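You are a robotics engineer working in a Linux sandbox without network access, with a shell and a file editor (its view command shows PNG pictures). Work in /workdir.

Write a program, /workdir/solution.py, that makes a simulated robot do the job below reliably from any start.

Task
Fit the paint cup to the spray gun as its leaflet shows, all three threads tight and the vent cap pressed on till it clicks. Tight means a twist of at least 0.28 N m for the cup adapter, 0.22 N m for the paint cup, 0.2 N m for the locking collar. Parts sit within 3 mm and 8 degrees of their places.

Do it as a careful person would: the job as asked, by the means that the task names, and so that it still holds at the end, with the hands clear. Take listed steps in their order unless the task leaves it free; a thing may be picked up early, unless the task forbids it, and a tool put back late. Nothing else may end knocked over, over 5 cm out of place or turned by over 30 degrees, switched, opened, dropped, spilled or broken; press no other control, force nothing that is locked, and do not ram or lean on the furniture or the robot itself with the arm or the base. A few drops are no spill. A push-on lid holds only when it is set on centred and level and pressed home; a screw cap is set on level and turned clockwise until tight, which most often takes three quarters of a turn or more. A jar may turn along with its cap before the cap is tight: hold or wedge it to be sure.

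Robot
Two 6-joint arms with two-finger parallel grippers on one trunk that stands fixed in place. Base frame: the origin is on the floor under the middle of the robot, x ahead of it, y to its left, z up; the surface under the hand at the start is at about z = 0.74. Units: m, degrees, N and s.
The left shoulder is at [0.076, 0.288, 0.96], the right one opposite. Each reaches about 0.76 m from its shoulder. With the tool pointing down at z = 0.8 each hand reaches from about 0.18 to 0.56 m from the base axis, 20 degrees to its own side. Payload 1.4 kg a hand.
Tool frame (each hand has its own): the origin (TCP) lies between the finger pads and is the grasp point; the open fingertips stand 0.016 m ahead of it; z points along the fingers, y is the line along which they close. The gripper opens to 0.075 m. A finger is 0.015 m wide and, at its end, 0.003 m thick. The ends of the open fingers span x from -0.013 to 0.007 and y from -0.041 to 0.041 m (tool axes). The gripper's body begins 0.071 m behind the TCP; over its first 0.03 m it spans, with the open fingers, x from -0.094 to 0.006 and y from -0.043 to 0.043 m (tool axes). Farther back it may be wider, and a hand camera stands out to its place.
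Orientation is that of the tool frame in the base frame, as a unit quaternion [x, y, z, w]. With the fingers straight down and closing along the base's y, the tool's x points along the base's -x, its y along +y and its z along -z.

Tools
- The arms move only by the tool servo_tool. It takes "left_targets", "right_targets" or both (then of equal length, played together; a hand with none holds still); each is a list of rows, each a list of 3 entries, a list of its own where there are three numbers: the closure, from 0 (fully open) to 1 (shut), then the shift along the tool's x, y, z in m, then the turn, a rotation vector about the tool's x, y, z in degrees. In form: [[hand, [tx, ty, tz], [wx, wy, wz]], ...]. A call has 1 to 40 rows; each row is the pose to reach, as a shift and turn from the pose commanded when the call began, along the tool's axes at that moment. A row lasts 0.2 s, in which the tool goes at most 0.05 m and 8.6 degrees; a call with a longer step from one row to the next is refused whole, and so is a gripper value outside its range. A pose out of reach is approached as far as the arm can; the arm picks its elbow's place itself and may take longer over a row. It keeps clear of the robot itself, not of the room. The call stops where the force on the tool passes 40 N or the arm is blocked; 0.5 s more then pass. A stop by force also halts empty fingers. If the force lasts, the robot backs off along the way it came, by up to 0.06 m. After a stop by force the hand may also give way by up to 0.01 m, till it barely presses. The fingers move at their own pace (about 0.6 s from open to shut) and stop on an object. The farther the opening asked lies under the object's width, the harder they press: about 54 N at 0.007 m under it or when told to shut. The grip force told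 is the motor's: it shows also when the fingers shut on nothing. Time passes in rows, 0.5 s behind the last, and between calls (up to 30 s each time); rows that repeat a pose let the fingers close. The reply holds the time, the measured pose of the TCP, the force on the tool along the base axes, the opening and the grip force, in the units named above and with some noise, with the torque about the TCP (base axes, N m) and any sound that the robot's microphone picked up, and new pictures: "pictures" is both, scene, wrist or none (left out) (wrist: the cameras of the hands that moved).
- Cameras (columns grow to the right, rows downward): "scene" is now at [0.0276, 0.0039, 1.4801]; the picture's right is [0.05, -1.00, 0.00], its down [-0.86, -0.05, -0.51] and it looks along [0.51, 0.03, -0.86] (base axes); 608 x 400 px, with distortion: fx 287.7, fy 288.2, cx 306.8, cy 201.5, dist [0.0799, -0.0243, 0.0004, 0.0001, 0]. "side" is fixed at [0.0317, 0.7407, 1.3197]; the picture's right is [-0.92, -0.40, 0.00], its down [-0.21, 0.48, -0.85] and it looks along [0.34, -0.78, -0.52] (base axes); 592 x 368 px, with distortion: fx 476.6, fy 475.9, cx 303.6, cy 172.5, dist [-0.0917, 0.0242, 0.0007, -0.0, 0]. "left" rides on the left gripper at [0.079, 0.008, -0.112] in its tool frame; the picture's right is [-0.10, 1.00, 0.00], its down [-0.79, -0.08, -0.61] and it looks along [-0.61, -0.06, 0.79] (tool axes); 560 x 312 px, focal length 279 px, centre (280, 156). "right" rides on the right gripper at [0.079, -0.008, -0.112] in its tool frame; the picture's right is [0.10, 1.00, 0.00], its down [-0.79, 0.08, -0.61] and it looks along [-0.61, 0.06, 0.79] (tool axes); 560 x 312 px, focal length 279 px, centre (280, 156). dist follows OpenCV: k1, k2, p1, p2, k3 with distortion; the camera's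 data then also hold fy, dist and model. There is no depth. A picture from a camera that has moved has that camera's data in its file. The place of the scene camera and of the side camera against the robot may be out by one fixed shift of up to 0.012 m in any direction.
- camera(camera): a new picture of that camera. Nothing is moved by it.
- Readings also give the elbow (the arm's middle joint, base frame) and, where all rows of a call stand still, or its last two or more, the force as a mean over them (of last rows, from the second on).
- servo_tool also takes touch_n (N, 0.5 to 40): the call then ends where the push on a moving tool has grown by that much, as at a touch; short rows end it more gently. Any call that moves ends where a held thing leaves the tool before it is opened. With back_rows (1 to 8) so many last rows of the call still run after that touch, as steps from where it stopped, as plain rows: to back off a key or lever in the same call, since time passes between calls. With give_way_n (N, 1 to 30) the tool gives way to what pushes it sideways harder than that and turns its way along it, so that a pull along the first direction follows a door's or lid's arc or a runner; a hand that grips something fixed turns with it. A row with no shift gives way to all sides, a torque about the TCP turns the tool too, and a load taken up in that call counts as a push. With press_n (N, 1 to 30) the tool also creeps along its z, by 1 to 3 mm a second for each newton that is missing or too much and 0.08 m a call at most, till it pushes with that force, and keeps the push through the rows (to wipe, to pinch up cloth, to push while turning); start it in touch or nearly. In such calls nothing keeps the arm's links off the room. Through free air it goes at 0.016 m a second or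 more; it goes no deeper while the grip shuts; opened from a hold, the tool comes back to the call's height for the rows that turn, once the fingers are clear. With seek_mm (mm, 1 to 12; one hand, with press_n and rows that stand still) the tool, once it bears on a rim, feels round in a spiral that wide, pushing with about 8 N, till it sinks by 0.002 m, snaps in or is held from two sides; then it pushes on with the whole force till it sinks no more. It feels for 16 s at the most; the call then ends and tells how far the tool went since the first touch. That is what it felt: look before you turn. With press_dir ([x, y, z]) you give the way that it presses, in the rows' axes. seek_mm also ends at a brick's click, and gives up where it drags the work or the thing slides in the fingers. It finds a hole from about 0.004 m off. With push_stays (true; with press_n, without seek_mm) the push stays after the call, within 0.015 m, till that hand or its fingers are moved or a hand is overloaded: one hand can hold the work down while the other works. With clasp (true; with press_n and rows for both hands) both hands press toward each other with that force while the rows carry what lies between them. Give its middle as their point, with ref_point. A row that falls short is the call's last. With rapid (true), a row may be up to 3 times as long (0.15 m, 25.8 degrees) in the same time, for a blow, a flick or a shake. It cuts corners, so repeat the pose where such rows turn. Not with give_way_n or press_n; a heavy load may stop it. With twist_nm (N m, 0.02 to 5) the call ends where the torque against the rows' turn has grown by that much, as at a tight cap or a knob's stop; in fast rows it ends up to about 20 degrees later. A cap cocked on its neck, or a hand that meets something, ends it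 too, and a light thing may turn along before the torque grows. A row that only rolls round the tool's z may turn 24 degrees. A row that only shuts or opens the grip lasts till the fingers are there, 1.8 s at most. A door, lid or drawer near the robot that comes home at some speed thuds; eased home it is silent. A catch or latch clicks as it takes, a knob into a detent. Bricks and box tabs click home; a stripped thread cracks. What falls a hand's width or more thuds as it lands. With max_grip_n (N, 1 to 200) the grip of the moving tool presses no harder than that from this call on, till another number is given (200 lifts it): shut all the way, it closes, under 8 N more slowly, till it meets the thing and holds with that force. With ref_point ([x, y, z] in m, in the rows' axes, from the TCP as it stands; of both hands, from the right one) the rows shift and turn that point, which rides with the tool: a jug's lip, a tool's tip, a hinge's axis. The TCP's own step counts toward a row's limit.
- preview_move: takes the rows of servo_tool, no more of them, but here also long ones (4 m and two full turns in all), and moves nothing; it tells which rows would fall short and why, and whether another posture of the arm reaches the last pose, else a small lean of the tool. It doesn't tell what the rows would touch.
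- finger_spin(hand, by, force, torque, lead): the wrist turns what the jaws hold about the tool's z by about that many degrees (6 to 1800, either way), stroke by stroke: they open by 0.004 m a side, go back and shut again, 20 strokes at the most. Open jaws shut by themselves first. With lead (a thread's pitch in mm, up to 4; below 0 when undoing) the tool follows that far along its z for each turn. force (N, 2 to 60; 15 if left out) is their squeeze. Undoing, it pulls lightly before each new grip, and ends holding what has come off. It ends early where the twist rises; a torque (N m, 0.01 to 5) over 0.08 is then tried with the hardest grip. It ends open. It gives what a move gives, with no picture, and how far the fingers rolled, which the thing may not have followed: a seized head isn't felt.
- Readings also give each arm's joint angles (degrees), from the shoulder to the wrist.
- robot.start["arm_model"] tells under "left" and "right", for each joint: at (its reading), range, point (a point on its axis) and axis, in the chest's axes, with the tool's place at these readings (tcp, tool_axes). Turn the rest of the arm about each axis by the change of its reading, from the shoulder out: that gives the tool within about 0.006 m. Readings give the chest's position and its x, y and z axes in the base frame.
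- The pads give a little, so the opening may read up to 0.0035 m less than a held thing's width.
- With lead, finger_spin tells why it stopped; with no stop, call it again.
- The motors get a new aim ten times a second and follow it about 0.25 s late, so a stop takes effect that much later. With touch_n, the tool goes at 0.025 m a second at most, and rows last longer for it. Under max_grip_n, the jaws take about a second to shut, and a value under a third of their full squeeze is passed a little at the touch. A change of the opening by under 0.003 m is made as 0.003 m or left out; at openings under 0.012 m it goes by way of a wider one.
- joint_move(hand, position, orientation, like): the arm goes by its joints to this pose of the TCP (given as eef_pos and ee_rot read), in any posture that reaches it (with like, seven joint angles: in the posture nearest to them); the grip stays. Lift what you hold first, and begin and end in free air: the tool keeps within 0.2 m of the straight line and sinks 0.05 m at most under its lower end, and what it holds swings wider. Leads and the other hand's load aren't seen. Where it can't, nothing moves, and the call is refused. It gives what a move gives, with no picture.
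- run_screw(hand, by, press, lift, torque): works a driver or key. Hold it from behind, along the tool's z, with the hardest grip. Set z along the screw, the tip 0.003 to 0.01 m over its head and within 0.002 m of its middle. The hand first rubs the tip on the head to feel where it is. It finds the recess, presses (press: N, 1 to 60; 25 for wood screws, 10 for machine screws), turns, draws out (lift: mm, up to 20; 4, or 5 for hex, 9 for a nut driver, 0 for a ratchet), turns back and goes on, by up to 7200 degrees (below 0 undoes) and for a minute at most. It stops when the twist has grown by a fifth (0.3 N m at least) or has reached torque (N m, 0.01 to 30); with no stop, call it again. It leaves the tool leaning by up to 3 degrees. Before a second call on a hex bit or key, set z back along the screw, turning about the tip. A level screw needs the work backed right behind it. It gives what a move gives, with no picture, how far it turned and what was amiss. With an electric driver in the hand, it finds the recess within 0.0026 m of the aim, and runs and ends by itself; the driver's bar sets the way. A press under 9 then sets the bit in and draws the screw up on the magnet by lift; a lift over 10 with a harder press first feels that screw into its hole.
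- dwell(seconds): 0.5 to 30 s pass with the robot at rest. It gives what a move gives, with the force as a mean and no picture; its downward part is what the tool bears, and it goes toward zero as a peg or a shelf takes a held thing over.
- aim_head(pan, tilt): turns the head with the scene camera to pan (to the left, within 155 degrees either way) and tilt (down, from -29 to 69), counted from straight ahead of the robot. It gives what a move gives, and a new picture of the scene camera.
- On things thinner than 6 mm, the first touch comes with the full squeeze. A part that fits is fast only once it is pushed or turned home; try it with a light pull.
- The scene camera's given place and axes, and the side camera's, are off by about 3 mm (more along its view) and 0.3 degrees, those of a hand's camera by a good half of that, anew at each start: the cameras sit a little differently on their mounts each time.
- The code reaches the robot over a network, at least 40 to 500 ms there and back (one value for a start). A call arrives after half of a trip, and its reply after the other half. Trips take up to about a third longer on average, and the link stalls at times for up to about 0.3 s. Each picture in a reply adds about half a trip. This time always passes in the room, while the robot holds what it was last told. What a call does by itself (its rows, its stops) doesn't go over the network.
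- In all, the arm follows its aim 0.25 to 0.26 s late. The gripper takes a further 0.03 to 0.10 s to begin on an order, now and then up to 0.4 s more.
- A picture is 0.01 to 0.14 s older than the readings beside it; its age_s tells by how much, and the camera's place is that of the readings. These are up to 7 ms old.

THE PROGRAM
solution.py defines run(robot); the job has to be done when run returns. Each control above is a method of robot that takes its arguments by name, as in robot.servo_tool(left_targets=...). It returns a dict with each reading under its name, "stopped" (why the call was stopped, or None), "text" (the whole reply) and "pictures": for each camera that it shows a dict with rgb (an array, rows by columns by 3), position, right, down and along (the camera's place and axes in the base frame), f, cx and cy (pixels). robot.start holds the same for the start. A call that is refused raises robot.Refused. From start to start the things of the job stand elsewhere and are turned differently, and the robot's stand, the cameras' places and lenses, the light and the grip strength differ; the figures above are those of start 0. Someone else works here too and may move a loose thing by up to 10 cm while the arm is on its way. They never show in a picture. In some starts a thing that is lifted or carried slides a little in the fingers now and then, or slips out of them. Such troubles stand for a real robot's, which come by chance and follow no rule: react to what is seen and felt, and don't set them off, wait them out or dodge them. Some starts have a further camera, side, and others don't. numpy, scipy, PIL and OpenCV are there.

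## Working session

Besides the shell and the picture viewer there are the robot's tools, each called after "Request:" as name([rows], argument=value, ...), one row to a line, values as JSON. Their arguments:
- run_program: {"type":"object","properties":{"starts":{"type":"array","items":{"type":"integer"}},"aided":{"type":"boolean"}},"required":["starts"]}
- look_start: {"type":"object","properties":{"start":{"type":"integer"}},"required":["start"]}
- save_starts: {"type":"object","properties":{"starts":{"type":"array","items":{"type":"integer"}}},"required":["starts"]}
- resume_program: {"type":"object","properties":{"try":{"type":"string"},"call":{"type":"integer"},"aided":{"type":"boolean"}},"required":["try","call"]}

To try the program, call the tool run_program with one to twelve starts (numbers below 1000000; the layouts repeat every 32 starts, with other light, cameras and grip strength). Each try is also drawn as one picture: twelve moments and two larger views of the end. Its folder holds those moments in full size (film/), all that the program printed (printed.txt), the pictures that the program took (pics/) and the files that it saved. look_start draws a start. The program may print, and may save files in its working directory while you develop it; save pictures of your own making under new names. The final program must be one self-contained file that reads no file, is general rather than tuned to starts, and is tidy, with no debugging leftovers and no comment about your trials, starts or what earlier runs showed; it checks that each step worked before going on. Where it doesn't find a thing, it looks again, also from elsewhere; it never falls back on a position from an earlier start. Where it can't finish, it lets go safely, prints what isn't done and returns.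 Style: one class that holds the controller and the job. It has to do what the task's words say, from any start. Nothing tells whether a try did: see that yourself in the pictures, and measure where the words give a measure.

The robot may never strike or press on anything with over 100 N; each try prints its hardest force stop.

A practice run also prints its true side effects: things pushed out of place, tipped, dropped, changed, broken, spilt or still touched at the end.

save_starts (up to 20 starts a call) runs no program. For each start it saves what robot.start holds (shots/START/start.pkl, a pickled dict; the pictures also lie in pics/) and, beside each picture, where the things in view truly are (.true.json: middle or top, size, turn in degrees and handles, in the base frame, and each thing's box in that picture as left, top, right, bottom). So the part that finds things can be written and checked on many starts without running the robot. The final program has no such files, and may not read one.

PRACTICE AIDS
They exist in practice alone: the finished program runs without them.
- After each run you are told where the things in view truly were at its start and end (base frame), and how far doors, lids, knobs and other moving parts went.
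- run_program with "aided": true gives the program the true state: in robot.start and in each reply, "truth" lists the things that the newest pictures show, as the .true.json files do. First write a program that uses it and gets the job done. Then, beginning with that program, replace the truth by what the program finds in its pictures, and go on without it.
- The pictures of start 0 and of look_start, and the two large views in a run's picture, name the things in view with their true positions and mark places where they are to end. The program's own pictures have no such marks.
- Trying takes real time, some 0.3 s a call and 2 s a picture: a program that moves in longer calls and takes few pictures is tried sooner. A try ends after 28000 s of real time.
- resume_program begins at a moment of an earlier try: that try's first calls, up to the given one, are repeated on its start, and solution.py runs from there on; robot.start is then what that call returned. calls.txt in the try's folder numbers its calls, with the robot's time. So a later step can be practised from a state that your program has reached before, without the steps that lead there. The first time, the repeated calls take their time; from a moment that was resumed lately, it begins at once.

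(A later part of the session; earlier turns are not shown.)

```bash
cd /workdir && cat geo.py vis.py
```

```text
from contextlib import suppress
from types import SimpleNamespace as Record

import cv2
import numpy as np
from scipy.spatial.transform import Rotation

UP = np.array([0.0, 0.0, 1.0])
SIDE = {"left": 1, "right": -1}
OTHER = {"left": "right", "right": "left"}
OPEN = 0.075
JOINTS = [0, 1, 3, 4, 5, 6]
JOINT_LOW = np.radians([-148, -88, 2, -88, 2, -118])
JOINT_HIGH = np.radians([173, 118, 175, 88, 178, 118])
SHOULDER_OUT, UPPER_ARM, FOREARM, WRIST = 0.02, 0.264, np.array([0.245, 0.0, 0.06]), 0.074
TCP_FROM_WRIST = np.array([0.044, 0.0, 0.1663])
LEVEL_TOOL = np.array([[0.0, 0.0, 1.0], [0.0, 1.0, 0.0], [-1.0, 0.0, 0.0]])


# ---------------------------------------------------------------- geometry

def unit(v):
    return v / (np.linalg.norm(v, axis=-1, keepdims=True) + 1e-12)


def across(axis):
    """Two unit vectors at right angles to the axis and to each other."""
    u = unit(np.cross([0.0, 1.0, 0.0] if abs(axis[1]) < 0.9 else [1.0, 0.0, 0.0], axis))
    return u, np.cross(axis, u)


def rot(vector):
    return Rotation.from_rotvec(vector).as_matrix()


def log(matrix):
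    return Rotation.from_matrix(matrix).as_rotvec()


def swing(a, b):
    """The rotation vector that takes direction a to direction b the shortest way."""
    normal = np.cross(a, b)
    return unit(normal) * np.arctan2(np.linalg.norm(normal), a @ b)


def degrees_between(a, b):
    return np.degrees(np.linalg.norm(swing(a, b)) if a @ b > -0.9999 else np.pi)


def about(index, angle):
    """Rotation matrices about one of the base axes, for any array of angles."""
    cos, sin = np.cos(angle), np.sin(angle)
    matrix = np.zeros(np.shape(angle) + (3, 3))
    i, j = (index + 1) % 3, (index + 2) % 3
    matrix[..., index, index] = 1
    matrix[..., i, i], matrix[..., i, j], matrix[..., j, i], matrix[..., j, j] = cos, -sin, sin, cos
    return matrix


def pointing(yaw, tilt, roll=0.0):
    """Tool axes with the fingers tilted from straight down toward a heading (degrees)."""
    yaw, tilt, roll = np.radians(np.broadcast_arrays(yaw, tilt, roll))
    return about(2, yaw) @ about(1, np.pi - tilt) @ about(2, roll)


def combinations(*values):
    return [grid.ravel() for grid in np.meshgrid(*values, indexing="ij")]


def box(low, high, origin=np.zeros(3), axes=np.eye(3)):
    low, high = np.array(low), np.array(high)
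    return Record(centre=origin + axes @ (low + high) / 2, half=(high - low) / 2, axes=axes)


def box_distance(block, points):
    beyond = np.abs((points - block.centre) @ block.axes) - block.half
    return np.linalg.norm(np.maximum(beyond, 0), axis=-1) + np.minimum(beyond.max(-1), 0)


def segment_distance(a, b, points):
    share = np.clip(((points - a) * (b - a)).sum(-1) / ((b - a) ** 2).sum(-1), 0, 1)
    return np.linalg.norm(points - a - share[..., None] * (b - a), axis=-1)


# ---------------------------------------------------------------- the arms

def arm_base(side):
    return np.array([0.06, 0.3 * side, 0.96])


def forward(side, q):
    """TCP, tool axes, joint places and joint axes for joint angles (any batch)."""
    yaw = about(2, -side * q[..., 0])
    upper = yaw @ about(1, q[..., 1])
    fore = upper @ about(1, q[..., 2] - np.pi / 2)
    wrist = fore @ about(1, q[..., 3])
    bent = wrist @ about(2, side * (q[..., 4] - np.pi / 2))
    axes = bent @ about(0, -side * q[..., 5]) @ LEVEL_TOOL
    shoulder = arm_base(side) + SHOULDER_OUT * yaw[..., 0]
    elbow = shoulder + UPPER_ARM * upper[..., 2]
    knuckle = elbow + fore @ FOREARM
    centre = knuckle + WRIST * wrist[..., 0]
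    places = np.stack([arm_base(side) + 0 * elbow, shoulder, elbow, knuckle, centre, centre], -2)
    hinges = np.stack([-side * yaw[..., 2], yaw[..., 1], yaw[..., 1], yaw[..., 1], side * wrist[..., 2],
                       -side * bent[..., 0]], -2)
    return centre + axes @ TCP_FROM_WRIST, axes, places, hinges


def inverse(side, place, axes):
    """Joint angles for tool poses (any batch); beyond the arm's length the elbow reads zero."""
    centre = place - axes @ TCP_FROM_WRIST - arm_base(side)
    yaw = np.arctan2(centre[..., 1], centre[..., 0])
    local = about(2, -yaw) @ axes @ LEVEL_TOOL.T
    pitch = np.arctan2(-local[..., 2, 0], local[..., 0, 0])
    bend = np.arcsin(np.clip(local[..., 1, 0], -1, 1))
    roll = np.arctan2(-local[..., 1, 2], local[..., 1, 1])
    out = np.hypot(centre[..., 0], centre[..., 1]) - SHOULDER_OUT - WRIST * np.cos(pitch)
    height = centre[..., 2] + WRIST * np.sin(pitch)
    length, crook = np.linalg.norm(FOREARM), np.arctan2(FOREARM[2], FOREARM[0])
    cos = (out ** 2 + height ** 2 - UPPER_ARM ** 2 - length ** 2) / (2 * UPPER_ARM * length)
    fold = np.arccos(np.clip(cos, -1, 1))
    lean = np.arctan2(out, height) - np.arctan2(length * np.sin(fold), UPPER_ARM + length * np.cos(fold))
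    elbow = np.where(cos < 1, fold + crook, 0.0)
    return np.stack([-side * yaw, lean, elbow, pitch - lean - elbow + np.pi / 2, np.pi / 2 + side * bend,
                     -side * roll], -1)


def finger_back(z):
    return np.interp(z, [-0.053, -0.038, -0.025, -0.003, 0.016], [-0.095, -0.06, -0.04, -0.02, -0.007])


def finger_thickness(z):
    return np.interp(z, [-0.05, -0.018, 0.0, 0.016], [0.024, 0.009, 0.005, 0.003])


def make_hand_balls():
    """Balls that cover a hand: rows of x, y, z, radius in tool axes, and the share of the opening added to y."""
    rows = []
    for z in (0.0145, 0.0105, 0.006, 0.001, -0.005, -0.012, -0.02, -0.029, -0.039, -0.05):
        radius = finger_thickness(z) / 2
        front, back = (0.005 if z > 0.012 else 0.007) - radius, finger_back(z) + radius
        for x in np.linspace(back, front, 2 + int((front - back) / (2.6 * radius))):
            rows += [(x, side * radius, z, radius, side / 2) for side in (-1, 1)]
    for x in np.linspace(-0.088, -0.004, 5):
        rows += [(x, y, -0.074, 0.015, 0) for y in np.linspace(-0.049, 0.049, 5)]
    rows += [(x, 0, -0.12, 0.009, 0) for x in (0.0, 0.02, 0.04, 0.06)] + [(0.082, 0, -0.118, 0.024, 0)]
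    rows += [(-0.044, 0, z, 0.035, 0) for z in (-0.105, -0.135, -0.166)]
    return np.array(rows)


HAND_BALLS = make_hand_balls()
LINK_SHARES = np.array([[0, 0, 0, 1, 1, 0], [0, 0, 0, 1, 0, 0], [0, 0, 1, 4, 0, 0], [0, 0, 2, 3, 0, 0],
                        [0, 0, 3, 2, 0, 0], [0, 0, 4, 1, 0, 0], [0, 0, 1, 0, 0, 0]], float)
BALL_RADII = np.r_[HAND_BALLS[:, 3], np.full(len(LINK_SHARES), 0.045)]


def arm_balls(side, q, width):
    """Centres of the balls that cover a hand and its forearm."""
    place, axes, joints, _ = forward(side, q)
    local = HAND_BALLS[:, :3] + np.outer(HAND_BALLS[:, 4] * width, [0, 1, 0])
    hand = place[..., None, :] + local @ np.swapaxes(axes, -1, -2)
    return np.concatenate([hand, LINK_SHARES / LINK_SHARES.sum(1, keepdims=True) @ joints], -2)
from geo import *

# ---------------------------------------------------------------- turned parts and their outlines
CELL = 0.00025


def solid(profile, colour):
    """A solid of revolution from its (radius, height) corners in mm, listed anticlockwise."""
    corners = np.array(profile, float) / 1000
    low, high, radius = corners[:, 1].min(), corners[:, 1].max(), corners[:, 0].max()
    steps = np.roll(corners, -1, axis=0) - corners
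    r, z = np.meshgrid(np.arange(0, radius + 0.02, CELL), np.arange(low - 0.02, high + 0.02, CELL), indexing="ij")
    field, inside = np.full(r.shape, 1.0), np.zeros(r.shape, bool)
    for (r0, z0), (dr, dz) in zip(corners, steps):
        if r0 == 0 and dr == 0:
            continue
        t = np.clip(((r - r0) * dr + (z - z0) * dz) / (dr * dr + dz * dz), 0, 1)
        field = np.minimum(field, np.hypot(r - r0 - t * dr, z - z0 - t * dz))
        if dz:
            inside ^= ((z0 > z) != (z0 + dz > z)) & (r < r0 + (z - z0) * dr / dz)
    return Record(corners=corners, steps=steps, normals=unit(steps[:, ::-1] * [1, -1]), low=low, high=high,
                  radius=radius, middle=(low + high) / 2, reach=np.hypot(radius, (high - low) / 2),
                  field=np.where(inside, -field, field).astype(np.float32), samples={}, colour=colour)


def body(shape, origin, axis=UP):
    return Record(shape=shape, origin=np.array(origin, float), axis=np.array(axis, float))


def middle(thing):
    return thing.origin + thing.shape.middle * thing.axis


def distance(thing, points):
    """Signed distance of points from a body's surface."""
    shape, offset = thing.shape, points - thing.origin
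    z = offset @ thing.axis
    i = np.sqrt(np.maximum(np.einsum("...i,...i", offset, offset) - z * z, 0)) / CELL
    j = (z - shape.low + 0.02) / CELL
    ic, jc = np.minimum(i, shape.field.shape[0] - 1), np.clip(j, 0, shape.field.shape[1] - 1)
    return shape.field[(ic + 0.5).astype(int), (jc + 0.5).astype(int)] + np.hypot(i - ic, j - jc) * CELL


def hidden(points, rays, thing, count=40):
    """Which rays, leaving the points, pass through the body."""
    offset = middle(thing) - points
    along = np.einsum("ni,ni->n", offset, rays)
    half = np.sqrt(np.maximum(thing.shape.reach ** 2 - np.einsum("ni,ni->n", offset, offset) + along ** 2, 0))
    near = np.flatnonzero((half > 0) & (along + half > 0))
    result = np.zeros(len(points), bool)
    if len(near):
        t = np.linspace(np.maximum(along - half, 0.0005)[near], (along + half)[near], count, axis=1)
        result[near] = distance(thing, points[near, None] + t[..., None] * rays[near, None]).min(1) < -0.00022
    return result


def outline_samples(shape, spacing):
    """Rows of (corner, share of the next side, angle or nan for a side's own limb)."""
    if spacing not in shape.samples:
        rows = []
        for i, ((r, _), step) in enumerate(zip(shape.corners, shape.steps)):
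            if r > 0:
                n = max(10, int(2 * np.pi * r / spacing))
                rows += [(i, 0, (k + 0.5) * 2 * np.pi / n, 0) for k in range(n)]
            if shape.normals[i, 0] > 0.1:
                n = int(np.linalg.norm(step) / spacing + 0.3)
                rows += [(i, (k + 0.5) / n, 0, side) for k in range(n) for side in (-1, 1)]
        shape.samples[spacing] = np.array(rows).T
    return shape.samples[spacing]


def outline(thing, eye, spacing):
    """The edges of a body that an eye sees, in the body's own axes (u, v, axis)."""
    shape, frame = thing.shape, np.array([*across(thing.axis), thing.axis])
    eye = frame @ (eye - thing.origin)
    out, bearing = np.hypot(*eye[:2]) + 1e-9, np.arctan2(eye[1], eye[0])
    index, share, angle, side = outline_samples(shape, spacing)
    index = index.astype(int)
    r, z = (shape.corners[index] + share[:, None] * shape.steps[index]).T
    after, before = shape.normals[index], shape.normals[index - 1]
    limb = side != 0
    cos = (after[:, 0] * r - after[:, 1] * (eye[2] - z)) / (np.maximum(after[:, 0], 0.01) * out)
    angle = np.where(limb, side * np.arccos(np.clip(cos, -1, 1)), angle)
    facing = [n[:, 0] * (out * np.cos(angle) - r) + n[:, 1] * (eye[2] - z) > 0 for n in (before, after)]
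    convex = before[:, 0] * after[:, 1] - before[:, 1] * after[:, 0] > 0
    crease = facing[0] & facing[1] & ~limb
    keep = np.where(limb, np.abs(cos) < 1, crease | (convex & (facing[0] | facing[1])))
    radial = np.c_[np.cos(angle + bearing), np.sin(angle + bearing), np.zeros(len(r))]
    points = radial * r[:, None] + z[:, None] * UP
    keep[keep] = ~hidden(points[keep], unit(eye - points[keep]), body(shape, np.zeros(3)))
    tangent = np.where(limb[:, None], radial * -after[:, 1:] + after[:, :1] * UP, np.cross(UP, radial))
    mean = np.where(limb[:, None], after, after + before)
    normal = radial * mean[:, :1] + mean[:, 1:] * UP
    points, tangent, normal = points[keep], tangent[keep], unit(normal[keep])
    beside = points + 0.001 * normal
    rim = ~crease[keep] & ~hidden(beside, unit(beside - eye), body(shape, np.zeros(3)), 24)
    return Record(points=points @ frame, tangent=tangent @ frame, normal=normal @ frame, rim=rim,
                  crease=crease[keep], index=index[keep], share=share[keep], radial=radial[keep] @ frame)


def hand_distance(points, width):
    """Rough signed distance of points, in tool axes, from the two fingers and their rail."""
    x, y, z = points[..., 0], np.abs(points[..., 1]) - width / 2, points[..., 2]
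    finger = np.maximum.reduce([-y, y - finger_thickness(z), z - 0.016, x - 0.007, 0.7 * (finger_back(z) - x),
                                -0.085 - z])
    rail = np.maximum.reduce([z + 0.06, -0.09 - z, x - 0.008, -0.1 - x, y + width / 2 - 0.062])
    return np.minimum(finger, rail)


def behind_hand(points, eye, hand):
    """Which points a hand (place, axes, opening) hides from the eye."""
    place, axes, width = hand
    points, eye = (points - place) @ axes, (eye - place) @ axes
    result = np.zeros(len(points), bool)
    for level in width / 2 + np.array([0, 0.003, 0.008, 0.014, 0.02]):
        for side in (-1, 1):
            t = (side * (level + 1e-5) - points[:, 1]) / (eye[1] - points[:, 1] + 1e-9)
            crossing = points + t[:, None] * (eye - points)
            crossing[:, 1] = side * (level + 0.0015)
            result |= (t > 0) & (t < 1) & (hand_distance(crossing, width) < 0.0012)
    for level in (-0.06, -0.085):
        t = (level - points[:, 2]) / (eye[2] - points[:, 2] + 1e-9)
        result |= (t > 0) & (t < 1) & (hand_distance(points + t[:, None] * (eye - points), width) < 0.002)
    return result


def behind_box(points, eye, block):
    start, way = (points - block.centre) @ block.axes, (eye - points) @ block.axes
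    crossings = (np.array([[-1], [1]])[..., None] * (block.half - 0.003) - start) / (way + 1e-12)
    enter, leave = crossings.min(0).max(1), crossings.max(0).min(1)
    return (enter < leave) & (enter > 0) & (enter < 1)


def in_sight(view, points):
    """Which points show in a view, past the hands and the fixed things."""
    keep = in_picture(view, project(view, points)) & ((points - view.eye) @ view.axes[:, 2] > 0.03)
    for block in view.blocks:
        keep[keep] = ~behind_box(points[keep], view.eye, block)
    for hand in view.hands:
        near = segment_distance(view.eye, points, hand[0] - 0.04 * hand[1][:, 2]) < 0.14
        keep[keep & near] = ~behind_hand(points[keep & near], view.eye, hand)
    return keep


def project(view, points):
    local = (points - view.eye) @ view.axes
    return local[..., :2] / np.maximum(local[..., 2:], 0.01) * view.focal + view.centre


def in_picture(view, pixels, margin=3):
    height, width = view.rgb.shape[:2]
    return ((pixels > margin) & (pixels < [width - 1 - margin, height - 1 - margin])).all(-1)


def sample(image, pixels):
    """The image's values at an array of pixel places, rows by columns by 2."""
    return cv2.remap(image, pixels.astype(np.float32), None, cv2.INTER_LINEAR, borderMode=cv2.BORDER_REPLICATE)


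def seen_outline(thing, view, others=(), pixels=3.0):
    """The part of a body's outline that shows in a view, past the hands and other bodies."""
    metres = pixels * np.linalg.norm(middle(thing) - view.eye) / view.focal
    edge = outline(thing, view.eye, 0.001 * 1.5 ** round(np.log(metres / 0.001) / np.log(1.5)))
    points = thing.origin + edge.points
    keep, edge.whole = in_sight(view, points), len(points)
    for other in others:
        keep[keep] = ~hidden(points[keep], unit(view.eye - points[keep]), other, 24)
    for name, value in vars(edge).items():
        if name != "whole":
            setattr(edge, name, value[keep])
    return edge


def edge_map(view):
    """Per pixel, how clear an edge it is, as a vector at twice the edge normal's angle."""
    if "edges" not in view.maps:
        mixed = view.image @ np.float32([[1 / 3, 0.87, -0.5], [1 / 3, -0.87, -0.5], [1 / 3, 0, 1]])
        dx, dy = (cv2.Sobel(mixed, -1, *order, scale=1 / 8) for order in ((1, 0), (0, 1)))
        xx, yy, xy = (dx * dx).sum(2), (dy * dy).sum(2), (dx * dy).sum(2)
        strength = np.sqrt(xx + yy) + 1e-6
        crest = (strength / cv2.dilate(strength, np.ones((3, 3)))) ** 2
        clear = crest * strength / (strength + 0.03 * cv2.blur(mixed[..., 0], (5, 5)) + 1.5)
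        view.maps["edges"] = np.dstack([xx - yy, 2 * xy]) * (clear / strength ** 2)[..., None]
    return view.maps["edges"]


def colour_map(view, colour):
    """Per pixel, from 0 to 1, how well it suits a colour: ranges of hue, saturation and brightness."""
    if colour not in view.maps:
        hue, saturation, value = cv2.split(cv2.cvtColor(view.image / np.float32(255), cv2.COLOR_RGB2HSV))
        saturation = saturation * value / (value + 0.03)
        suits = np.ones_like(hue)
        for level, (low, high), soft in zip(((hue + 60) % 360 - 60, saturation, value), colour, (6, 0.12, 0.1)):
            suits *= np.clip(0.5 + np.minimum(level - low, high - level) / soft, 0, 1)
        view.maps[colour] = suits
    return view.maps[colour]


def response(thing, view, others, radius):
    """How well a body's outline and colour suit the picture, for each shift of up to so many pixels."""
    edge = seen_outline(thing, view, others)
    if len(edge.points) < 4:
        return np.zeros((2 * radius + 1,) * 2, np.float32), 0, edge.whole
    pixels, normals, _ = outline_pixels(view, thing.origin + edge.points, edge)
    low = np.floor(pixels.min(0)).astype(int) - 3
    size = np.ceil(pixels.max(0)).astype(int) + 4 - low
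    stencil = np.zeros((size[1], size[0], 3), np.float32)
    marks = [(pixels, 0, normals[:, 0] ** 2 - normals[:, 1] ** 2), (pixels, 1, 2 * normals.prod(1)),
             (pixels - 1.5 * normals, 2, 0.2 + 0.2 * edge.rim), (pixels + 2 * normals, 2, -0.3 * edge.rim)]
    for places, channel, weights in marks:
        column, row = np.round(places - low).astype(int).T
        np.add.at(stencil, (row, column, channel), weights)
    cut = np.float32([[1, 0, radius - low[0]], [0, 1, radius - low[1]]])
    patch = np.dstack([cv2.warpAffine(layer, cut, tuple(size + 2 * radius), flags=cv2.INTER_NEAREST)
                       for layer in (edge_map(view), colour_map(view, thing.shape.colour))])
    return cv2.matchTemplate(patch, stencil, cv2.TM_CCORR), len(pixels), edge.whole


def best_shift(terms, span, everything):
    """The shift, up to a span, that suits the pictures best; a term is bodies, a view and the shift's sign."""
    steps = np.linspace(-span, span, 21)
    shifts = np.column_stack(combinations(steps, steps, steps))
    shifts = shifts[np.linalg.norm(shifts, axis=1) < 1.05 * span]
    total, count = np.zeros(len(shifts)), 10
    for things, view, sign in terms:
        pivot = middle(things[-1])
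        moves = project(view, pivot + sign * shifts) - project(view, pivot)
        radius = int(min(np.abs(moves).max(), 90)) + 2
        found = [response(thing, view, [t for t in everything if t is not thing], radius) for thing in things]
        blur = 0.6 + (0.5 * view.slack + 0.03 * span) * view.focal / np.linalg.norm(pivot - view.eye)
        scores = cv2.GaussianBlur(sum(one[0] for one in found), (0, 0), 0.7)
        scores = cv2.GaussianBlur(cv2.dilate(scores, np.ones((2 * int(blur / 1.5) + 1,) * 2)), (0, 0), blur / 2)
        total += sample(scores, moves[None] + radius)[0]
        count += sum(one[1] for one in found)
    total = total / count - 0.03 * (shifts ** 2).sum(1) / span ** 2
    return shifts[total.argmax()], total.max()


def search(things, views, span, others=()):
    """Shift bodies together, by up to a span, to where they suit all the views best."""
    shift, score = best_shift([(things, view, 1) for view in views], span, [*things, *others])
    for thing in things:
        thing.origin = thing.origin + shift
    return score


def outline_pixels(view, points, edge):
    """An outline in a picture: its pixels, outward normals, and how far a shift of a point moves it along them."""
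    pixels = project(view, points)
    normals = unit((project(view, points + 0.0005 * edge.tangent) - pixels)[:, ::-1] * [1, -1])
    local = (points - view.eye) @ view.axes
    pull = np.c_[normals, -(normals * local[:, :2]).sum(1) / local[:, 2]] @ view.axes.T * (view.focal / local[:, 2:])
    sign = np.where((pull * edge.normal).sum(1) < 0, -1.0, 1.0)[:, None]
    return pixels, normals * sign, pull * sign


def edge_offsets(view, pixels, normals, reach):
    """Look along each normal for a step in the picture: its offset in pixels and how clear it is."""
    pitch = 0.5 if reach <= 4 else 1.0
    offsets = np.arange(-reach - 2 * pitch, reach + 2.1 * pitch, pitch)
    line = pixels[:, None] + offsets[:, None] * normals[:, None]
    sideways = (normals[:, ::-1] * [1, -1])[:, None]
    values = sum(sample(view.image, line + k * sideways) for k in (-1.0, 0.0, 1.0)) / 3
    slope = (values[:, 2:] - values[:, :-2]) / (2 * pitch)
    grey = slope.mean(2)
    strength = np.sqrt(grey ** 2 + 1.5 * ((slope - grey[..., None]) ** 2).sum(2))
    left, mid, right = strength[:, :-2], strength[:, 1:-1], strength[:, 2:]
    clear = mid / (mid + 0.03 * values[:, 2:-2].mean((1, 2))[:, None] + 1.5)
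    merit = clear * ((mid >= left) & (mid > right)) * np.exp(-0.5 * (offsets[2:-2] / (0.6 * reach)) ** 2)
    rows, best = np.arange(len(pixels)), merit.argmax(1)
    left, mid, right = left[rows, best], mid[rows, best], right[rows, best]
    fine = np.clip(0.5 * (right - left) / np.maximum(2 * mid - left - right, 1e-6), -0.5, 0.5)
    return offsets[best + 2] + fine * pitch, clear[rows, best] * (merit[rows, best] > 0)


def group(things, spread=0.01, lean=20.0):
    """Bodies that move as one, with how far (m, degrees) they may be from where they are now."""
    pivot = middle(things[-1])
    return Record(things=things, pivot=pivot, first_pivot=pivot, first_axis=things[0].axis,
                  spread=spread, lean=np.radians(lean), support=0.0, seen=0.0, shares=[])


def displace(things, shift, turn, pivot):
    for thing in things:
        thing.origin, thing.axis = pivot + shift + turn @ (thing.origin - pivot), turn @ thing.axis


def fit(groups, views, reaches=(4, 3, 2, 2), others=()):
    """Move the groups until their outlines lie on the pictures' edges; each camera may give a little."""
    first = 5 * len(groups)
    nudges, edges = np.zeros((len(views), 3)), {}
    everything = [thing for one in groups for thing in one.things] + list(others)
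    for step, reach in enumerate(reaches):
        normal, pulls = np.zeros((first + nudges.size,) * 2), np.zeros(first + nudges.size)
        for g, one in enumerate(groups):
            u, v = across(one.things[0].axis)
            tally = np.zeros((len(views), 3))
            for k, view in enumerate(views):
                columns = np.r_[5 * g:5 * g + 5, first + 3 * k:first + 3 * k + 3]
                for thing in one.things:
                    key = id(thing), k
                    if step % 2 == 0:
                        rest = [other for other in everything if other is not thing]
                        edges[key] = seen_outline(thing, view, rest, 4.0 if reach > 4 else 2.5), thing.axis
                    edge, axis = edges[key]
                    tally[k, 2] += edge.whole
                    if len(edge.points) < 4:
                        continue
                    points = thing.origin + edge.points @ rot(swing(axis, thing.axis)).T
                    pixels, normals, pull = outline_pixels(view, points + nudges[k], edge)
                    offset, clear = edge_offsets(view, pixels, normals, reach)
                    weight = 4 * (clear / reach) ** 2 / (1 + (offset / (0.3 * reach)) ** 2) ** 2
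                    lever = np.cross(points - one.pivot, pull)
                    slope = np.c_[pull, lever @ u, lever @ v, pull]
                    normal[np.ix_(columns, columns)] += (slope.T * weight) @ slope
                    pulls[columns] += slope.T @ (weight * offset)
                    tally[k, :2] += clear @ np.exp(-offset ** 2), len(offset)
            one.support, one.seen = tally[:, 0].sum() / (tally[:, 1].sum() + 5), tally[:, 1].sum()
            one.shares = tally
            back, own = swing(one.things[0].axis, one.first_axis), np.arange(5 * g, 5 * g + 5)
            prior = np.r_[np.ones(3) * one.spread, one.lean, one.lean] ** -2.0
            normal[own, own] += prior
            pulls[own] += prior * np.r_[one.first_pivot - one.pivot, back @ u, back @ v]
        prior, own = np.repeat([view.slack for view in views], 3) ** -2.0, np.arange(first, len(pulls))
        normal[own, own] += prior
        pulls[own] -= prior * nudges.ravel()
        change = np.linalg.solve(normal, pulls)
        nudges += change[first:].reshape(-1, 3)
        for one, step_of in zip(groups, change[:first].reshape(-1, 5)):
            displace(one.things, step_of[:3], rot(step_of[3:] @ np.array(across(one.things[0].axis))), one.pivot)
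            one.pivot = one.pivot + step_of[:3]
    return nudges


def line_up(held, stack, own, watching, span):
    """Measure a held body against a stack, in its own hand's view and in views from the other hand."""
    everything = [held, *stack]
    search([held], [own], span, stack)
    for view in watching:
        view.eye = view.eye - best_shift([(stack, view, 1)], 0.008, everything)[0]
    shift = best_shift([(stack, own, -1)] + [([held], view, 1) for view in watching], span + 0.002, everything)[0]
    for thing in stack:
        thing.origin = thing.origin - shift
    for view in watching:
        view.eye, view.slack = view.eye - shift, 0.003
    groups, own.slack = [group(stack, 0.002, 0.7), group([held], 0.002, 6)], 0.0002
    groups[0].first_axis = UP
    for view, nudge in zip([own, *watching], fit(groups, [own, *watching], (3, 2, 2, 1.5, 1.5))):
        view.eye = view.eye - nudge
    return groups
```

```bash
cd /workdir && cat slf.py parts.py det.py
```

```text
from vis import *

# ---------------------------------------------------------------- what the readings are out by
# An arm's error model: six joint offsets, the camera's turn and shift on its mount,
# the give of four joints under gravity, and a shift of the whole arm.
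ERROR_SPREAD = np.r_[np.radians([0.5, 0.7, 0.7, 3, 3, 3, 0.2, 0.2, 0.2]), [0.0015] * 3,
                     np.radians([0.02, 0.02, 0.1, 0.2]), [0.003] * 3]
JOINT_GIVE = np.radians([0, 0.06, 0.03, 0.28, 1.0, 0])
LINK_WEIGHTS = 9.81 * np.array([1.5, 1.0, 0.4, 0.4, 0.8])
ZEROED_AT = np.radians([0, 28, 92, 62, 90, 0])


def gravity_torques(side, q):
    _, axes, places, hinges = forward(side, q)
    centres = np.r_[(places[1:4] + places[2:5]) / 2, [places[5], places[5] + 0.04 * axes[:, 2]]]
    moments = [LINK_WEIGHTS[j - 1:] @ (centres[j - 1:] - places[j]) for j in range(1, 6)]
    return np.r_[0, (np.cross(moments, -UP) * hinges[1:]).sum(1)]


def joint_errors(side, q, errors):
    return errors[:6] + (JOINT_GIVE + np.r_[0, errors[12:16], 0]) * gravity_torques(side, q)


def arm_shift(side, errors):
    return forward(side, ZEROED_AT)[0] - forward(side, ZEROED_AT + errors[:6])[0] + errors[16:]


def corrected(side, q, errors, place, axes):
    """The true pose of a frame on the hand that is read at this place with these axes."""
    read_place, read_axes = forward(side, q)[:2]
    true_place, true_axes = forward(side, q + joint_errors(side, q, errors))[:2]
    turn = true_axes @ read_axes.T
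    return true_place + turn @ (place - read_place) + arm_shift(side, errors), turn @ axes


def place_camera(view, errors):
    """Set a hand camera's true pose; returns how that pose changes with the error model."""
    side = SIDE[view.camera]
    _, tool, places, hinges = forward(side, view.q + joint_errors(side, view.q, errors))
    eye, axes = corrected(side, view.q, errors, view.read_eye, view.read_axes)
    view.eye, view.axes = eye + tool @ errors[9:12], axes @ rot(errors[6:9])
    change = np.zeros((6, len(errors)))
    change[:3, :6], change[3:, :6] = np.cross(hinges, view.eye - places).T, hinges.T
    change[3:, 6:9], change[:3, 9:12], change[:3, 16:] = view.axes, tool, np.eye(3)
    change[:, 12:16] = change[:, 1:5] * gravity_torques(side, view.q)[1:5]
    home, _, places, hinges = forward(side, ZEROED_AT + errors[:6])
    change[:3, :6] -= np.cross(hinges, home - places).T
    return change


def matched_rays(views):
    """Pairs of rays to the same keypoint: the two views, the two rays and the keypoint's blur."""
    sift, found = cv2.SIFT_create(contrastThreshold=0.015, enable_precise_upscale=True), []
    for view in views:
        keys, words = sift.detectAndCompute(cv2.cvtColor(view.rgb, cv2.COLOR_RGB2GRAY), past_hands(view))
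        if len(keys) < 10:
            found.append(None)
            continue
        pixels = np.array([key.pt for key in keys])
        rays = unit(np.c_[(pixels - view.centre) / view.focal, np.ones(len(keys))])
        found.append((np.sqrt(words / words.sum(1, keepdims=True)), rays, np.array([key.size for key in keys])))
    rows = []
    for a, b in zip(*np.triu_indices(len(views), 1)):
        if found[a] and found[b]:
            likeness = found[a][0] @ found[b][0].T
            i, j = np.arange(len(likeness)), likeness.argmax(1)
            second = np.partition(likeness, -2, axis=1)[:, -2]
            sure = (likeness.argmax(0)[j] == i) & (1 - likeness[i, j] < 0.64 * (1 - second))
            i, j = i[sure], j[sure]
            rows.append(np.c_[np.full(len(i), a), np.full(len(i), b), found[a][1][i], found[b][1][j],
                              np.hypot(1, np.hypot(found[a][2][i], found[b][2][j]) / 8)])
    rows = np.vstack(rows)
    return rows[:, 0].astype(int), rows[:, 1].astype(int), rows[:, 2:5], rows[:, 5:8], rows[:, 8]


def past_hands(view):
    """Mask of a picture without the hands in it."""
    height, width = view.rgb.shape[:2]
    pixels = np.column_stack(combinations(np.arange(2, width, 4), np.arange(2, height, 4)))
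    rays = np.c_[(pixels - view.centre) / view.focal, np.ones(len(pixels))] @ view.axes.T
    free = in_sight(view, view.eye + 0.3 * rays).reshape(width // 4, -1).T.astype(np.uint8)
    return cv2.erode(cv2.resize(free, (width, height), interpolation=cv2.INTER_NEAREST), np.ones((9, 9)))


def calibrate(views):
    """Both arms' error models, such that the rays to every keypoint meet; and the points where they do."""
    a, b, ray_a, ray_b, blur = matched_rays(views)
    errors, prior = np.zeros((2, len(ERROR_SPREAD))), np.tile(ERROR_SPREAD, 2) ** -2.0
    arms = [list(SIDE).index(view.camera) for view in views]
    for step in range(30):
        change = np.zeros((len(views), 6) + errors.shape)
        for k, (view, arm) in enumerate(zip(views, arms)):
            change[k, :, arm] = place_camera(view, errors[arm])
        change = change.reshape(len(views), 6, -1)
        eyes, axes = np.array([view.eye for view in views]), np.array([view.axes for view in views])
        da, db = np.einsum("nij,nj->ni", axes[a], ray_a), np.einsum("nij,nj->ni", axes[b], ray_b)
        base = eyes[b] - eyes[a]
        normal, ga, gb = np.cross(da, db), np.cross(db, base), np.cross(base, da)
        size = np.sqrt((ga ** 2).sum(1) + (gb ** 2).sum(1)) + 1e-9
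        miss = (base * normal).sum(1) / size
        share = (miss / size)[:, None]
        by_base = normal - share * (np.cross(ga, db) + np.cross(da, gb))
        by_a, by_b = np.cross(da, ga - share * np.cross(gb, base)), np.cross(db, gb - share * np.cross(base, ga))
        pixels = views[0].focal / blur
        slope = (np.einsum("ni,nij->nj", np.c_[-by_base, by_a], change[a])
                 + np.einsum("ni,nij->nj", np.c_[by_base, by_b], change[b])) * (pixels / size)[:, None]
        miss, scale = miss * pixels, max(0.3, 15 * 0.75 ** step)
        weight = 0.3 / scale ** 2 / (1 + (miss / scale) ** 2) ** (1 if step < 8 else 2)
        errors -= np.linalg.solve((slope.T * weight) @ slope + np.diag(prior),
                                  slope.T @ (weight * miss) + prior * errors.ravel()).reshape(2, -1)
    ranges = (np.cross(base, db) * normal).sum(1) / ((normal ** 2).sum(1) + 1e-12)
    good = (np.abs(miss) < 0.6) & (ranges > 0.05) & (np.linalg.norm(normal, axis=1) > 0.12)
    return dict(zip(SIDE, errors)), (eyes[a] + ranges[:, None] * da)[good]
from vis import *

# ---------------------------------------------------------------- the kit, in the leaflet's order


def part(colour, profile, seat, entry, band, lowest, twist=0.0, turns=0):
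    """Heights in mm: of the part's foot over the inlet's boss when seated and at its first touch;
    the band to grip (radius, from, to) and the lowest the fingertips may go, over the part's foot."""
    return Record(shape=solid(profile, colour), seat=seat / 1000, entry=entry / 1000, band=np.array(band) / 1000,
                  lowest=lowest / 1000, twist=twist, turns=turns)


# Colours are ranges of hue (degrees), saturation and brightness.
ANY = (-999, 999)
RED, ORANGE = ((-15, 17), (0.4, 9), ANY), ((16, 33), (0.52, 9), ANY)
BRASS, YELLOW = ((27, 50), (0.6, 9), ANY), ((39, 62), (0.54, 9), ANY)
GREEN, BLUE = ((68, 150), (0.25, 9), ANY), ((205, 245), (0.3, 9), ANY)
WHITE, GREY, BLACK = (ANY, (-9, 0.24), (0.45, 9)), (ANY, (-9, 0.2), (0.12, 0.78)), (ANY, (-9, 0.4), (-9, 0.36))
WOOD = ((22, 48), (0.22, 0.62), (0.2, 9))
STEEL = (ANY, (-9, 0.25), ANY)
BOSS = solid([(0, -11), (10.8, -11), (10.8, 0), (0, 0)], RED)
SPIGOT = solid([(3.4, 0), (6, 0), (6, 14.6), (4.8, 16), (3.4, 16)], STEEL)
PARTS = {
    "sealing ring": part(GREEN, [(6.1, 0), (10.9, 0), (10.9, 8), (6.1, 8)], 0, 16, (10.9, 0, 8), 1.2),
    "cup adapter": part(BRASS, [(6.3, 0), (13.4, 0), (13.4, 14), (9.3, 14), (9.3, 26), (6.3, 26)],
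                        8, 16, (13.4, 0, 14), 2, twist=0.28, turns=3),
    "plug filter": part(ORANGE, [(0, 0), (4.9, 0), (6, 1.1), (6, 3.8), (6, 10), (6, 14), (6, 20.2), (6, 22.9), (4.9, 24),
                         (0, 24)], 22, 34, (6, 1, 23), 13),
    "paint cup": part(GREY, [(9.4, 0), (13.1, 0), (13.1, 12.3), (25.7, 22.3), (25.7, 62), (22.9, 62), (22.9, 22.6),
                       (9.4, 20)], 22, 34, (25.7, 23, 62), 26, twist=0.22, turns=2),
    "cup liner": part(WHITE, [(0, 0), (20.7, 0), (22.7, 2), (22.7, 36), (26, 36), (26, 45), (20.1, 45), (20.1, 3), (0, 3)],
                      48, 84, (26, 36, 45), 35),
    "paint strainer": part(YELLOW, [(16.7, 0), (19.8, 0), (19.8, 8.8), (25.9, 8.8), (25.9, 17), (16.7, 17)],
                           84.2, 93, (25.9, 8.8, 17), 8),
    "cup lid": part(BLUE, [(0, 0), (16.3, 0), (16.3, 6), (25.9, 6), (25.9, 9.8), (10.7, 9.8), (10.7, 20.5), (5.5, 20.5),
                     (5.5, 27.7), (4.6, 29), (0, 29)], 95.2, 101.2, (10.7, 9.8, 20.5), 11.5),
    "locking collar": part(BLACK, [(26.5, 0), (29.1, 0), (29.1, 37), (17.7, 37), (17.7, 32.5), (26.5, 32.5)],
                           72.5, 105, (29.1, 0, 37), 4, twist=0.2, turns=2),
    "vent cap": part(RED, [(5.8, 0), (9.9, 0), (9.9, 11.8), (8, 14), (0, 14), (0, 11), (5.8, 11)],
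                     115.7, 124.2, (9.9, 0, 12), 2),
}
from parts import *
from slf import *

# ---------------------------------------------------------------- finding things on the table
TABLE_HEIGHT, BOARD_THICKNESS, INLET_OVER_BOARD = 0.74, 0.009, 0.114
BOARD_LOW, BOARD_HIGH = np.array([-0.15, -0.349]), np.array([0.11, 0.351])
GRID_X, GRID_Y = np.arange(0.1, 0.85, 0.004), np.arange(-0.6, 0.66, 0.004)


def table_grid(height):
    return np.column_stack(combinations(GRID_X, GRID_Y, [height]))


def votes(views, points, layer, sights=None):
    """The mean, over the views that show them, of a picture layer's values at points."""
    total, weight = np.zeros(len(points)), np.full(len(points), 0.7)
    for view, seen in zip(views, sights or [in_sight(view, points) for view in views]):
        column, row = np.clip(np.round(project(view, points[seen])), 0, np.array(view.rgb.shape[1::-1]) - 1).astype(int).T
        nearness = 0.3 / np.maximum(np.linalg.norm(points[seen] - view.eye, axis=1), 0.2)
        total[seen] += nearness * layer(view)[row, column]
        weight[seen] += nearness
    return total / weight


def peaks(points, scores, radius, count):
    """The best separate spots of a map over the table's grid."""
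    scores = cv2.GaussianBlur(scores.reshape(len(GRID_X), -1), (0, 0), 0.5 * radius / 0.004).ravel()
    found = []
    while len(found) < count and scores.max() > 0:
        found.append(points[scores.argmax()])
        scores[np.linalg.norm(points - found[-1], axis=1) < 1.5 * radius + 0.006] = 0
    return found


def best_views(thing, views, count):
    """The views that show most of a body, and from nearest."""
    around = middle(thing) + 0.7 * thing.shape.reach * np.r_[np.eye(3), -np.eye(3)[:2]]
    worth = np.array([in_sight(view, around).mean() ** 2 / np.linalg.norm(view.eye - around[0]) for view in views])
    return [views[i] for i in np.argsort(-worth)[:count] if worth[i] > 0.4]


def find_inlet(views):
    """The gun's inlet, near the middle of its red body, and how well the pictures bear it out."""
    points, found = table_grid(TABLE_HEIGHT + 0.1), []
    centre = peaks(points, votes(views, points, lambda view: colour_map(view, RED)), 0.04, 1)[0]
    for x, y in zip(*combinations([-0.02, 0, 0.02], [-0.03, -0.01, 0.01, 0.03])):
        things = [body(shape, centre + [x, y, 0.023]) for shape in (BOSS, SPIGOT)]
        near = best_views(things[1], views, 6)
        found.append((search(things, near, 0.016) if len(near) > 1 else 0.0, things, near))
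    _, things, near = max(found, key=lambda one: one[0])
    seen = group(things, 0.003, 0.3)
    fit([seen], near)
    return things[0], seen.support


def find_heading(views, inlet):
    """How the board is turned about the inlet: wood shows inside its rim and not outside."""
    share, headings = np.linspace(0, 1, 30)[:, None], np.radians(np.arange(-180, 180, 0.4))
    corners, contrast = np.array([[0, 0], [0, 1], [1, 1], [1, 0]]), 0
    rim = np.vstack([a + share * (b - a) for a, b in zip(corners, np.roll(corners, 1, axis=0))])
    for margin in (0.002, -0.002, 0.006, -0.006):
        flat = BOARD_LOW + margin + rim * (BOARD_HIGH - BOARD_LOW - 2 * margin)
        points = inlet.origin + np.c_[flat, np.full(len(flat), -INLET_OVER_BOARD)] @ about(2, -headings)
        wood = votes(views, points.reshape(-1, 3), lambda view: colour_map(view, WOOD))
        contrast = contrast + np.sign(margin) * wood.reshape(len(headings), -1).mean(1)
    return headings[contrast.argmax()]


def find_leaflet(points, foot):
    """A slab for the leaflet that leans behind the board, from the keypoints on it."""
    x, y, z = (points - foot).T
    points = points[(x > 0.12) & (x < 0.36) & (np.abs(y) < 0.4) & (z > 0.01) & (z < 0.3)] - foot
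    terms, plane = np.c_[np.ones(len(points)), points[:, 1:]], np.array([0.14, 0.0, 0.5])
    ends = np.array([-0.4, 0.4])
    if len(points) > 25:
        plane[0] += np.median(points[:, 0] - terms @ plane)
        for scale in np.geomspace(0.02, 0.003, 8):
            weight = 1 / (1 + ((points[:, 0] - terms @ plane) / scale) ** 2)
            plane = np.linalg.lstsq(terms * weight[:, None], points[:, 0] * weight, rcond=None)[0]
        ends = np.percentile(points[weight > 0.3, 1], [98, 2]) + [-0.42, 0.42]
    normal, sideways = unit(np.r_[1, -plane[1:]]), unit(np.array([plane[1], 1, 0]))
    return box((0, ends[0], -0.02), (0.05, ends[1], 0.3), foot + [plane[0], 0, 0],
               np.c_[normal, sideways, np.cross(normal, sideways)])


def rim_points(thing):
    """Points round a body's outer corners."""
    corners = thing.shape.corners[(thing.shape.normals[:, 0] > -0.5) & (thing.shape.corners[:, 0] > 0)]
    index, angle = combinations(np.arange(len(corners)), np.linspace(0, 2 * np.pi, 12, endpoint=False))
    local = np.c_[corners[index, :1] * np.c_[np.cos(angle), np.sin(angle)], corners[index, 1]]
    return thing.origin + local @ np.array([*across(thing.axis), thing.axis])


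def height_over_ground(thing, board):
    """How far a body is over the board or, beside that, over the table."""
    local = (rim_points(thing) - board.centre) @ board.axes
    beside = (np.abs(local[:, :2]) > board.half[:2] - 0.001).any(1)
    return (local[:, 2] - board.half[2] + BOARD_THICKNESS * beside).min()


def resting(shape, place, axis, board):
    """A body that rests on the board or the table with its middle over a place."""
    thing = body(shape, place - shape.middle * axis, axis)
    thing.origin[2] -= height_over_ground(thing, board)
    return thing


def cone(axis, degrees, count):
    u, v = across(axis)
    return [rot(np.radians(degrees) * (np.cos(a) * u + np.sin(a) * v)) @ axis
            for a in np.linspace(0, 2 * np.pi, count, endpoint=False)]


def try_axes(shape, place, axes, views, span, board, others):
    """Bodies near a place with each of these axes, the one that suits the views best first."""
    found = []
    for axis in axes:
        thing = resting(shape, place, axis, board)
        thing.score = search([thing], views, span, others) - 10 * max(0, abs(height_over_ground(thing, board)) - 0.004)
        found.append(thing)
    return sorted(found, key=lambda thing: -thing.score)


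def settle_on(thing, views, board, others):
    """Refine a roughly placed body, and rate how well it suits the views."""
    for degrees in (20, 10):
        near = try_axes(thing.shape, middle(thing), cone(thing.axis, degrees, 6), views, 0.006, board, others)[0]
        thing = near if near.score > thing.score else thing
    fit([group([thing], 0.003, 8)], views, (3, 2, 2, 1.5), others)
    thing.score = rating(thing, views, others) - 10 * max(0, abs(height_over_ground(thing, board)) - 0.002)
    return thing


def rating(thing, views, others):
    found = [response(thing, view, others, 1) for view in views]
    return sum(one[0].max() for one in found) / (sum(one[1] for one in found) + 10)


def tinted(view, colour):
    """Per pixel, how much of a colour shows there on something that is not a plain surface."""
    if "busy" not in view.maps:
        grey, patch = np.log(cv2.GaussianBlur(view.image.mean(2), (0, 0), 1.0) + 15), np.ones((11, 11))
        view.maps["busy"] = np.clip((cv2.dilate(grey, patch) - cv2.erode(grey, patch) - 0.06) / 0.15, 0, 1)
    return np.log1p(20 * cv2.dilate(cv2.blur(colour_map(view, colour) * view.maps["busy"], (3, 3)), np.ones((3, 3))))


def likely_spots(shape, views, blocks, others):
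    """Free places on the table, those with most of a part's colour first."""
    board = blocks[0]
    points = table_grid(board.centre[2] + board.half[2] + 0.8 * shape.middle)
    beside = (np.abs((points - board.centre) @ board.axes) - board.half)[:, :2].max(1)
    room = np.minimum.reduce([box_distance(block, points * [1, 1, 0] + (points[0, 2] - 0.8 * shape.middle + 0.004) * UP)
                              for block in blocks[1:]] + [distance(other, points) for other in others])
    free = (beside < 0.14) & (room > 0.6 * min(shape.radius, shape.middle))
    scores = np.zeros(len(points))
    scores[free] = votes(views, points[free], lambda view: tinted(view, shape.colour)) * (1 - 4 * np.maximum(beside[free], 0))
    return peaks(points, scores, shape.radius, 40)


def find_part(shape, views, blocks, others, log=None):
    """The best pose found for a part, standing, leaning, lying or upside down; or None."""
    best, axes = None, [UP, -UP, *cone(UP, 25, 4), *cone(UP, 90, 10)]
    for spot in likely_spots(shape, views, blocks, others):
        near = best_views(body(shape, spot - shape.middle * UP), views, 5)
        if len(near) < 2:
            continue
        tried = try_axes(shape, spot, axes, near[:3], 0.007 + 0.4 * shape.reach, blocks[0], others)
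        found = max((settle_on(thing, near, blocks[0], others) for thing in tried[:2]), key=lambda thing: thing.score)
        log.append((spot, tried[0].score, found))
        if len(log) > 11: break
    return best
```

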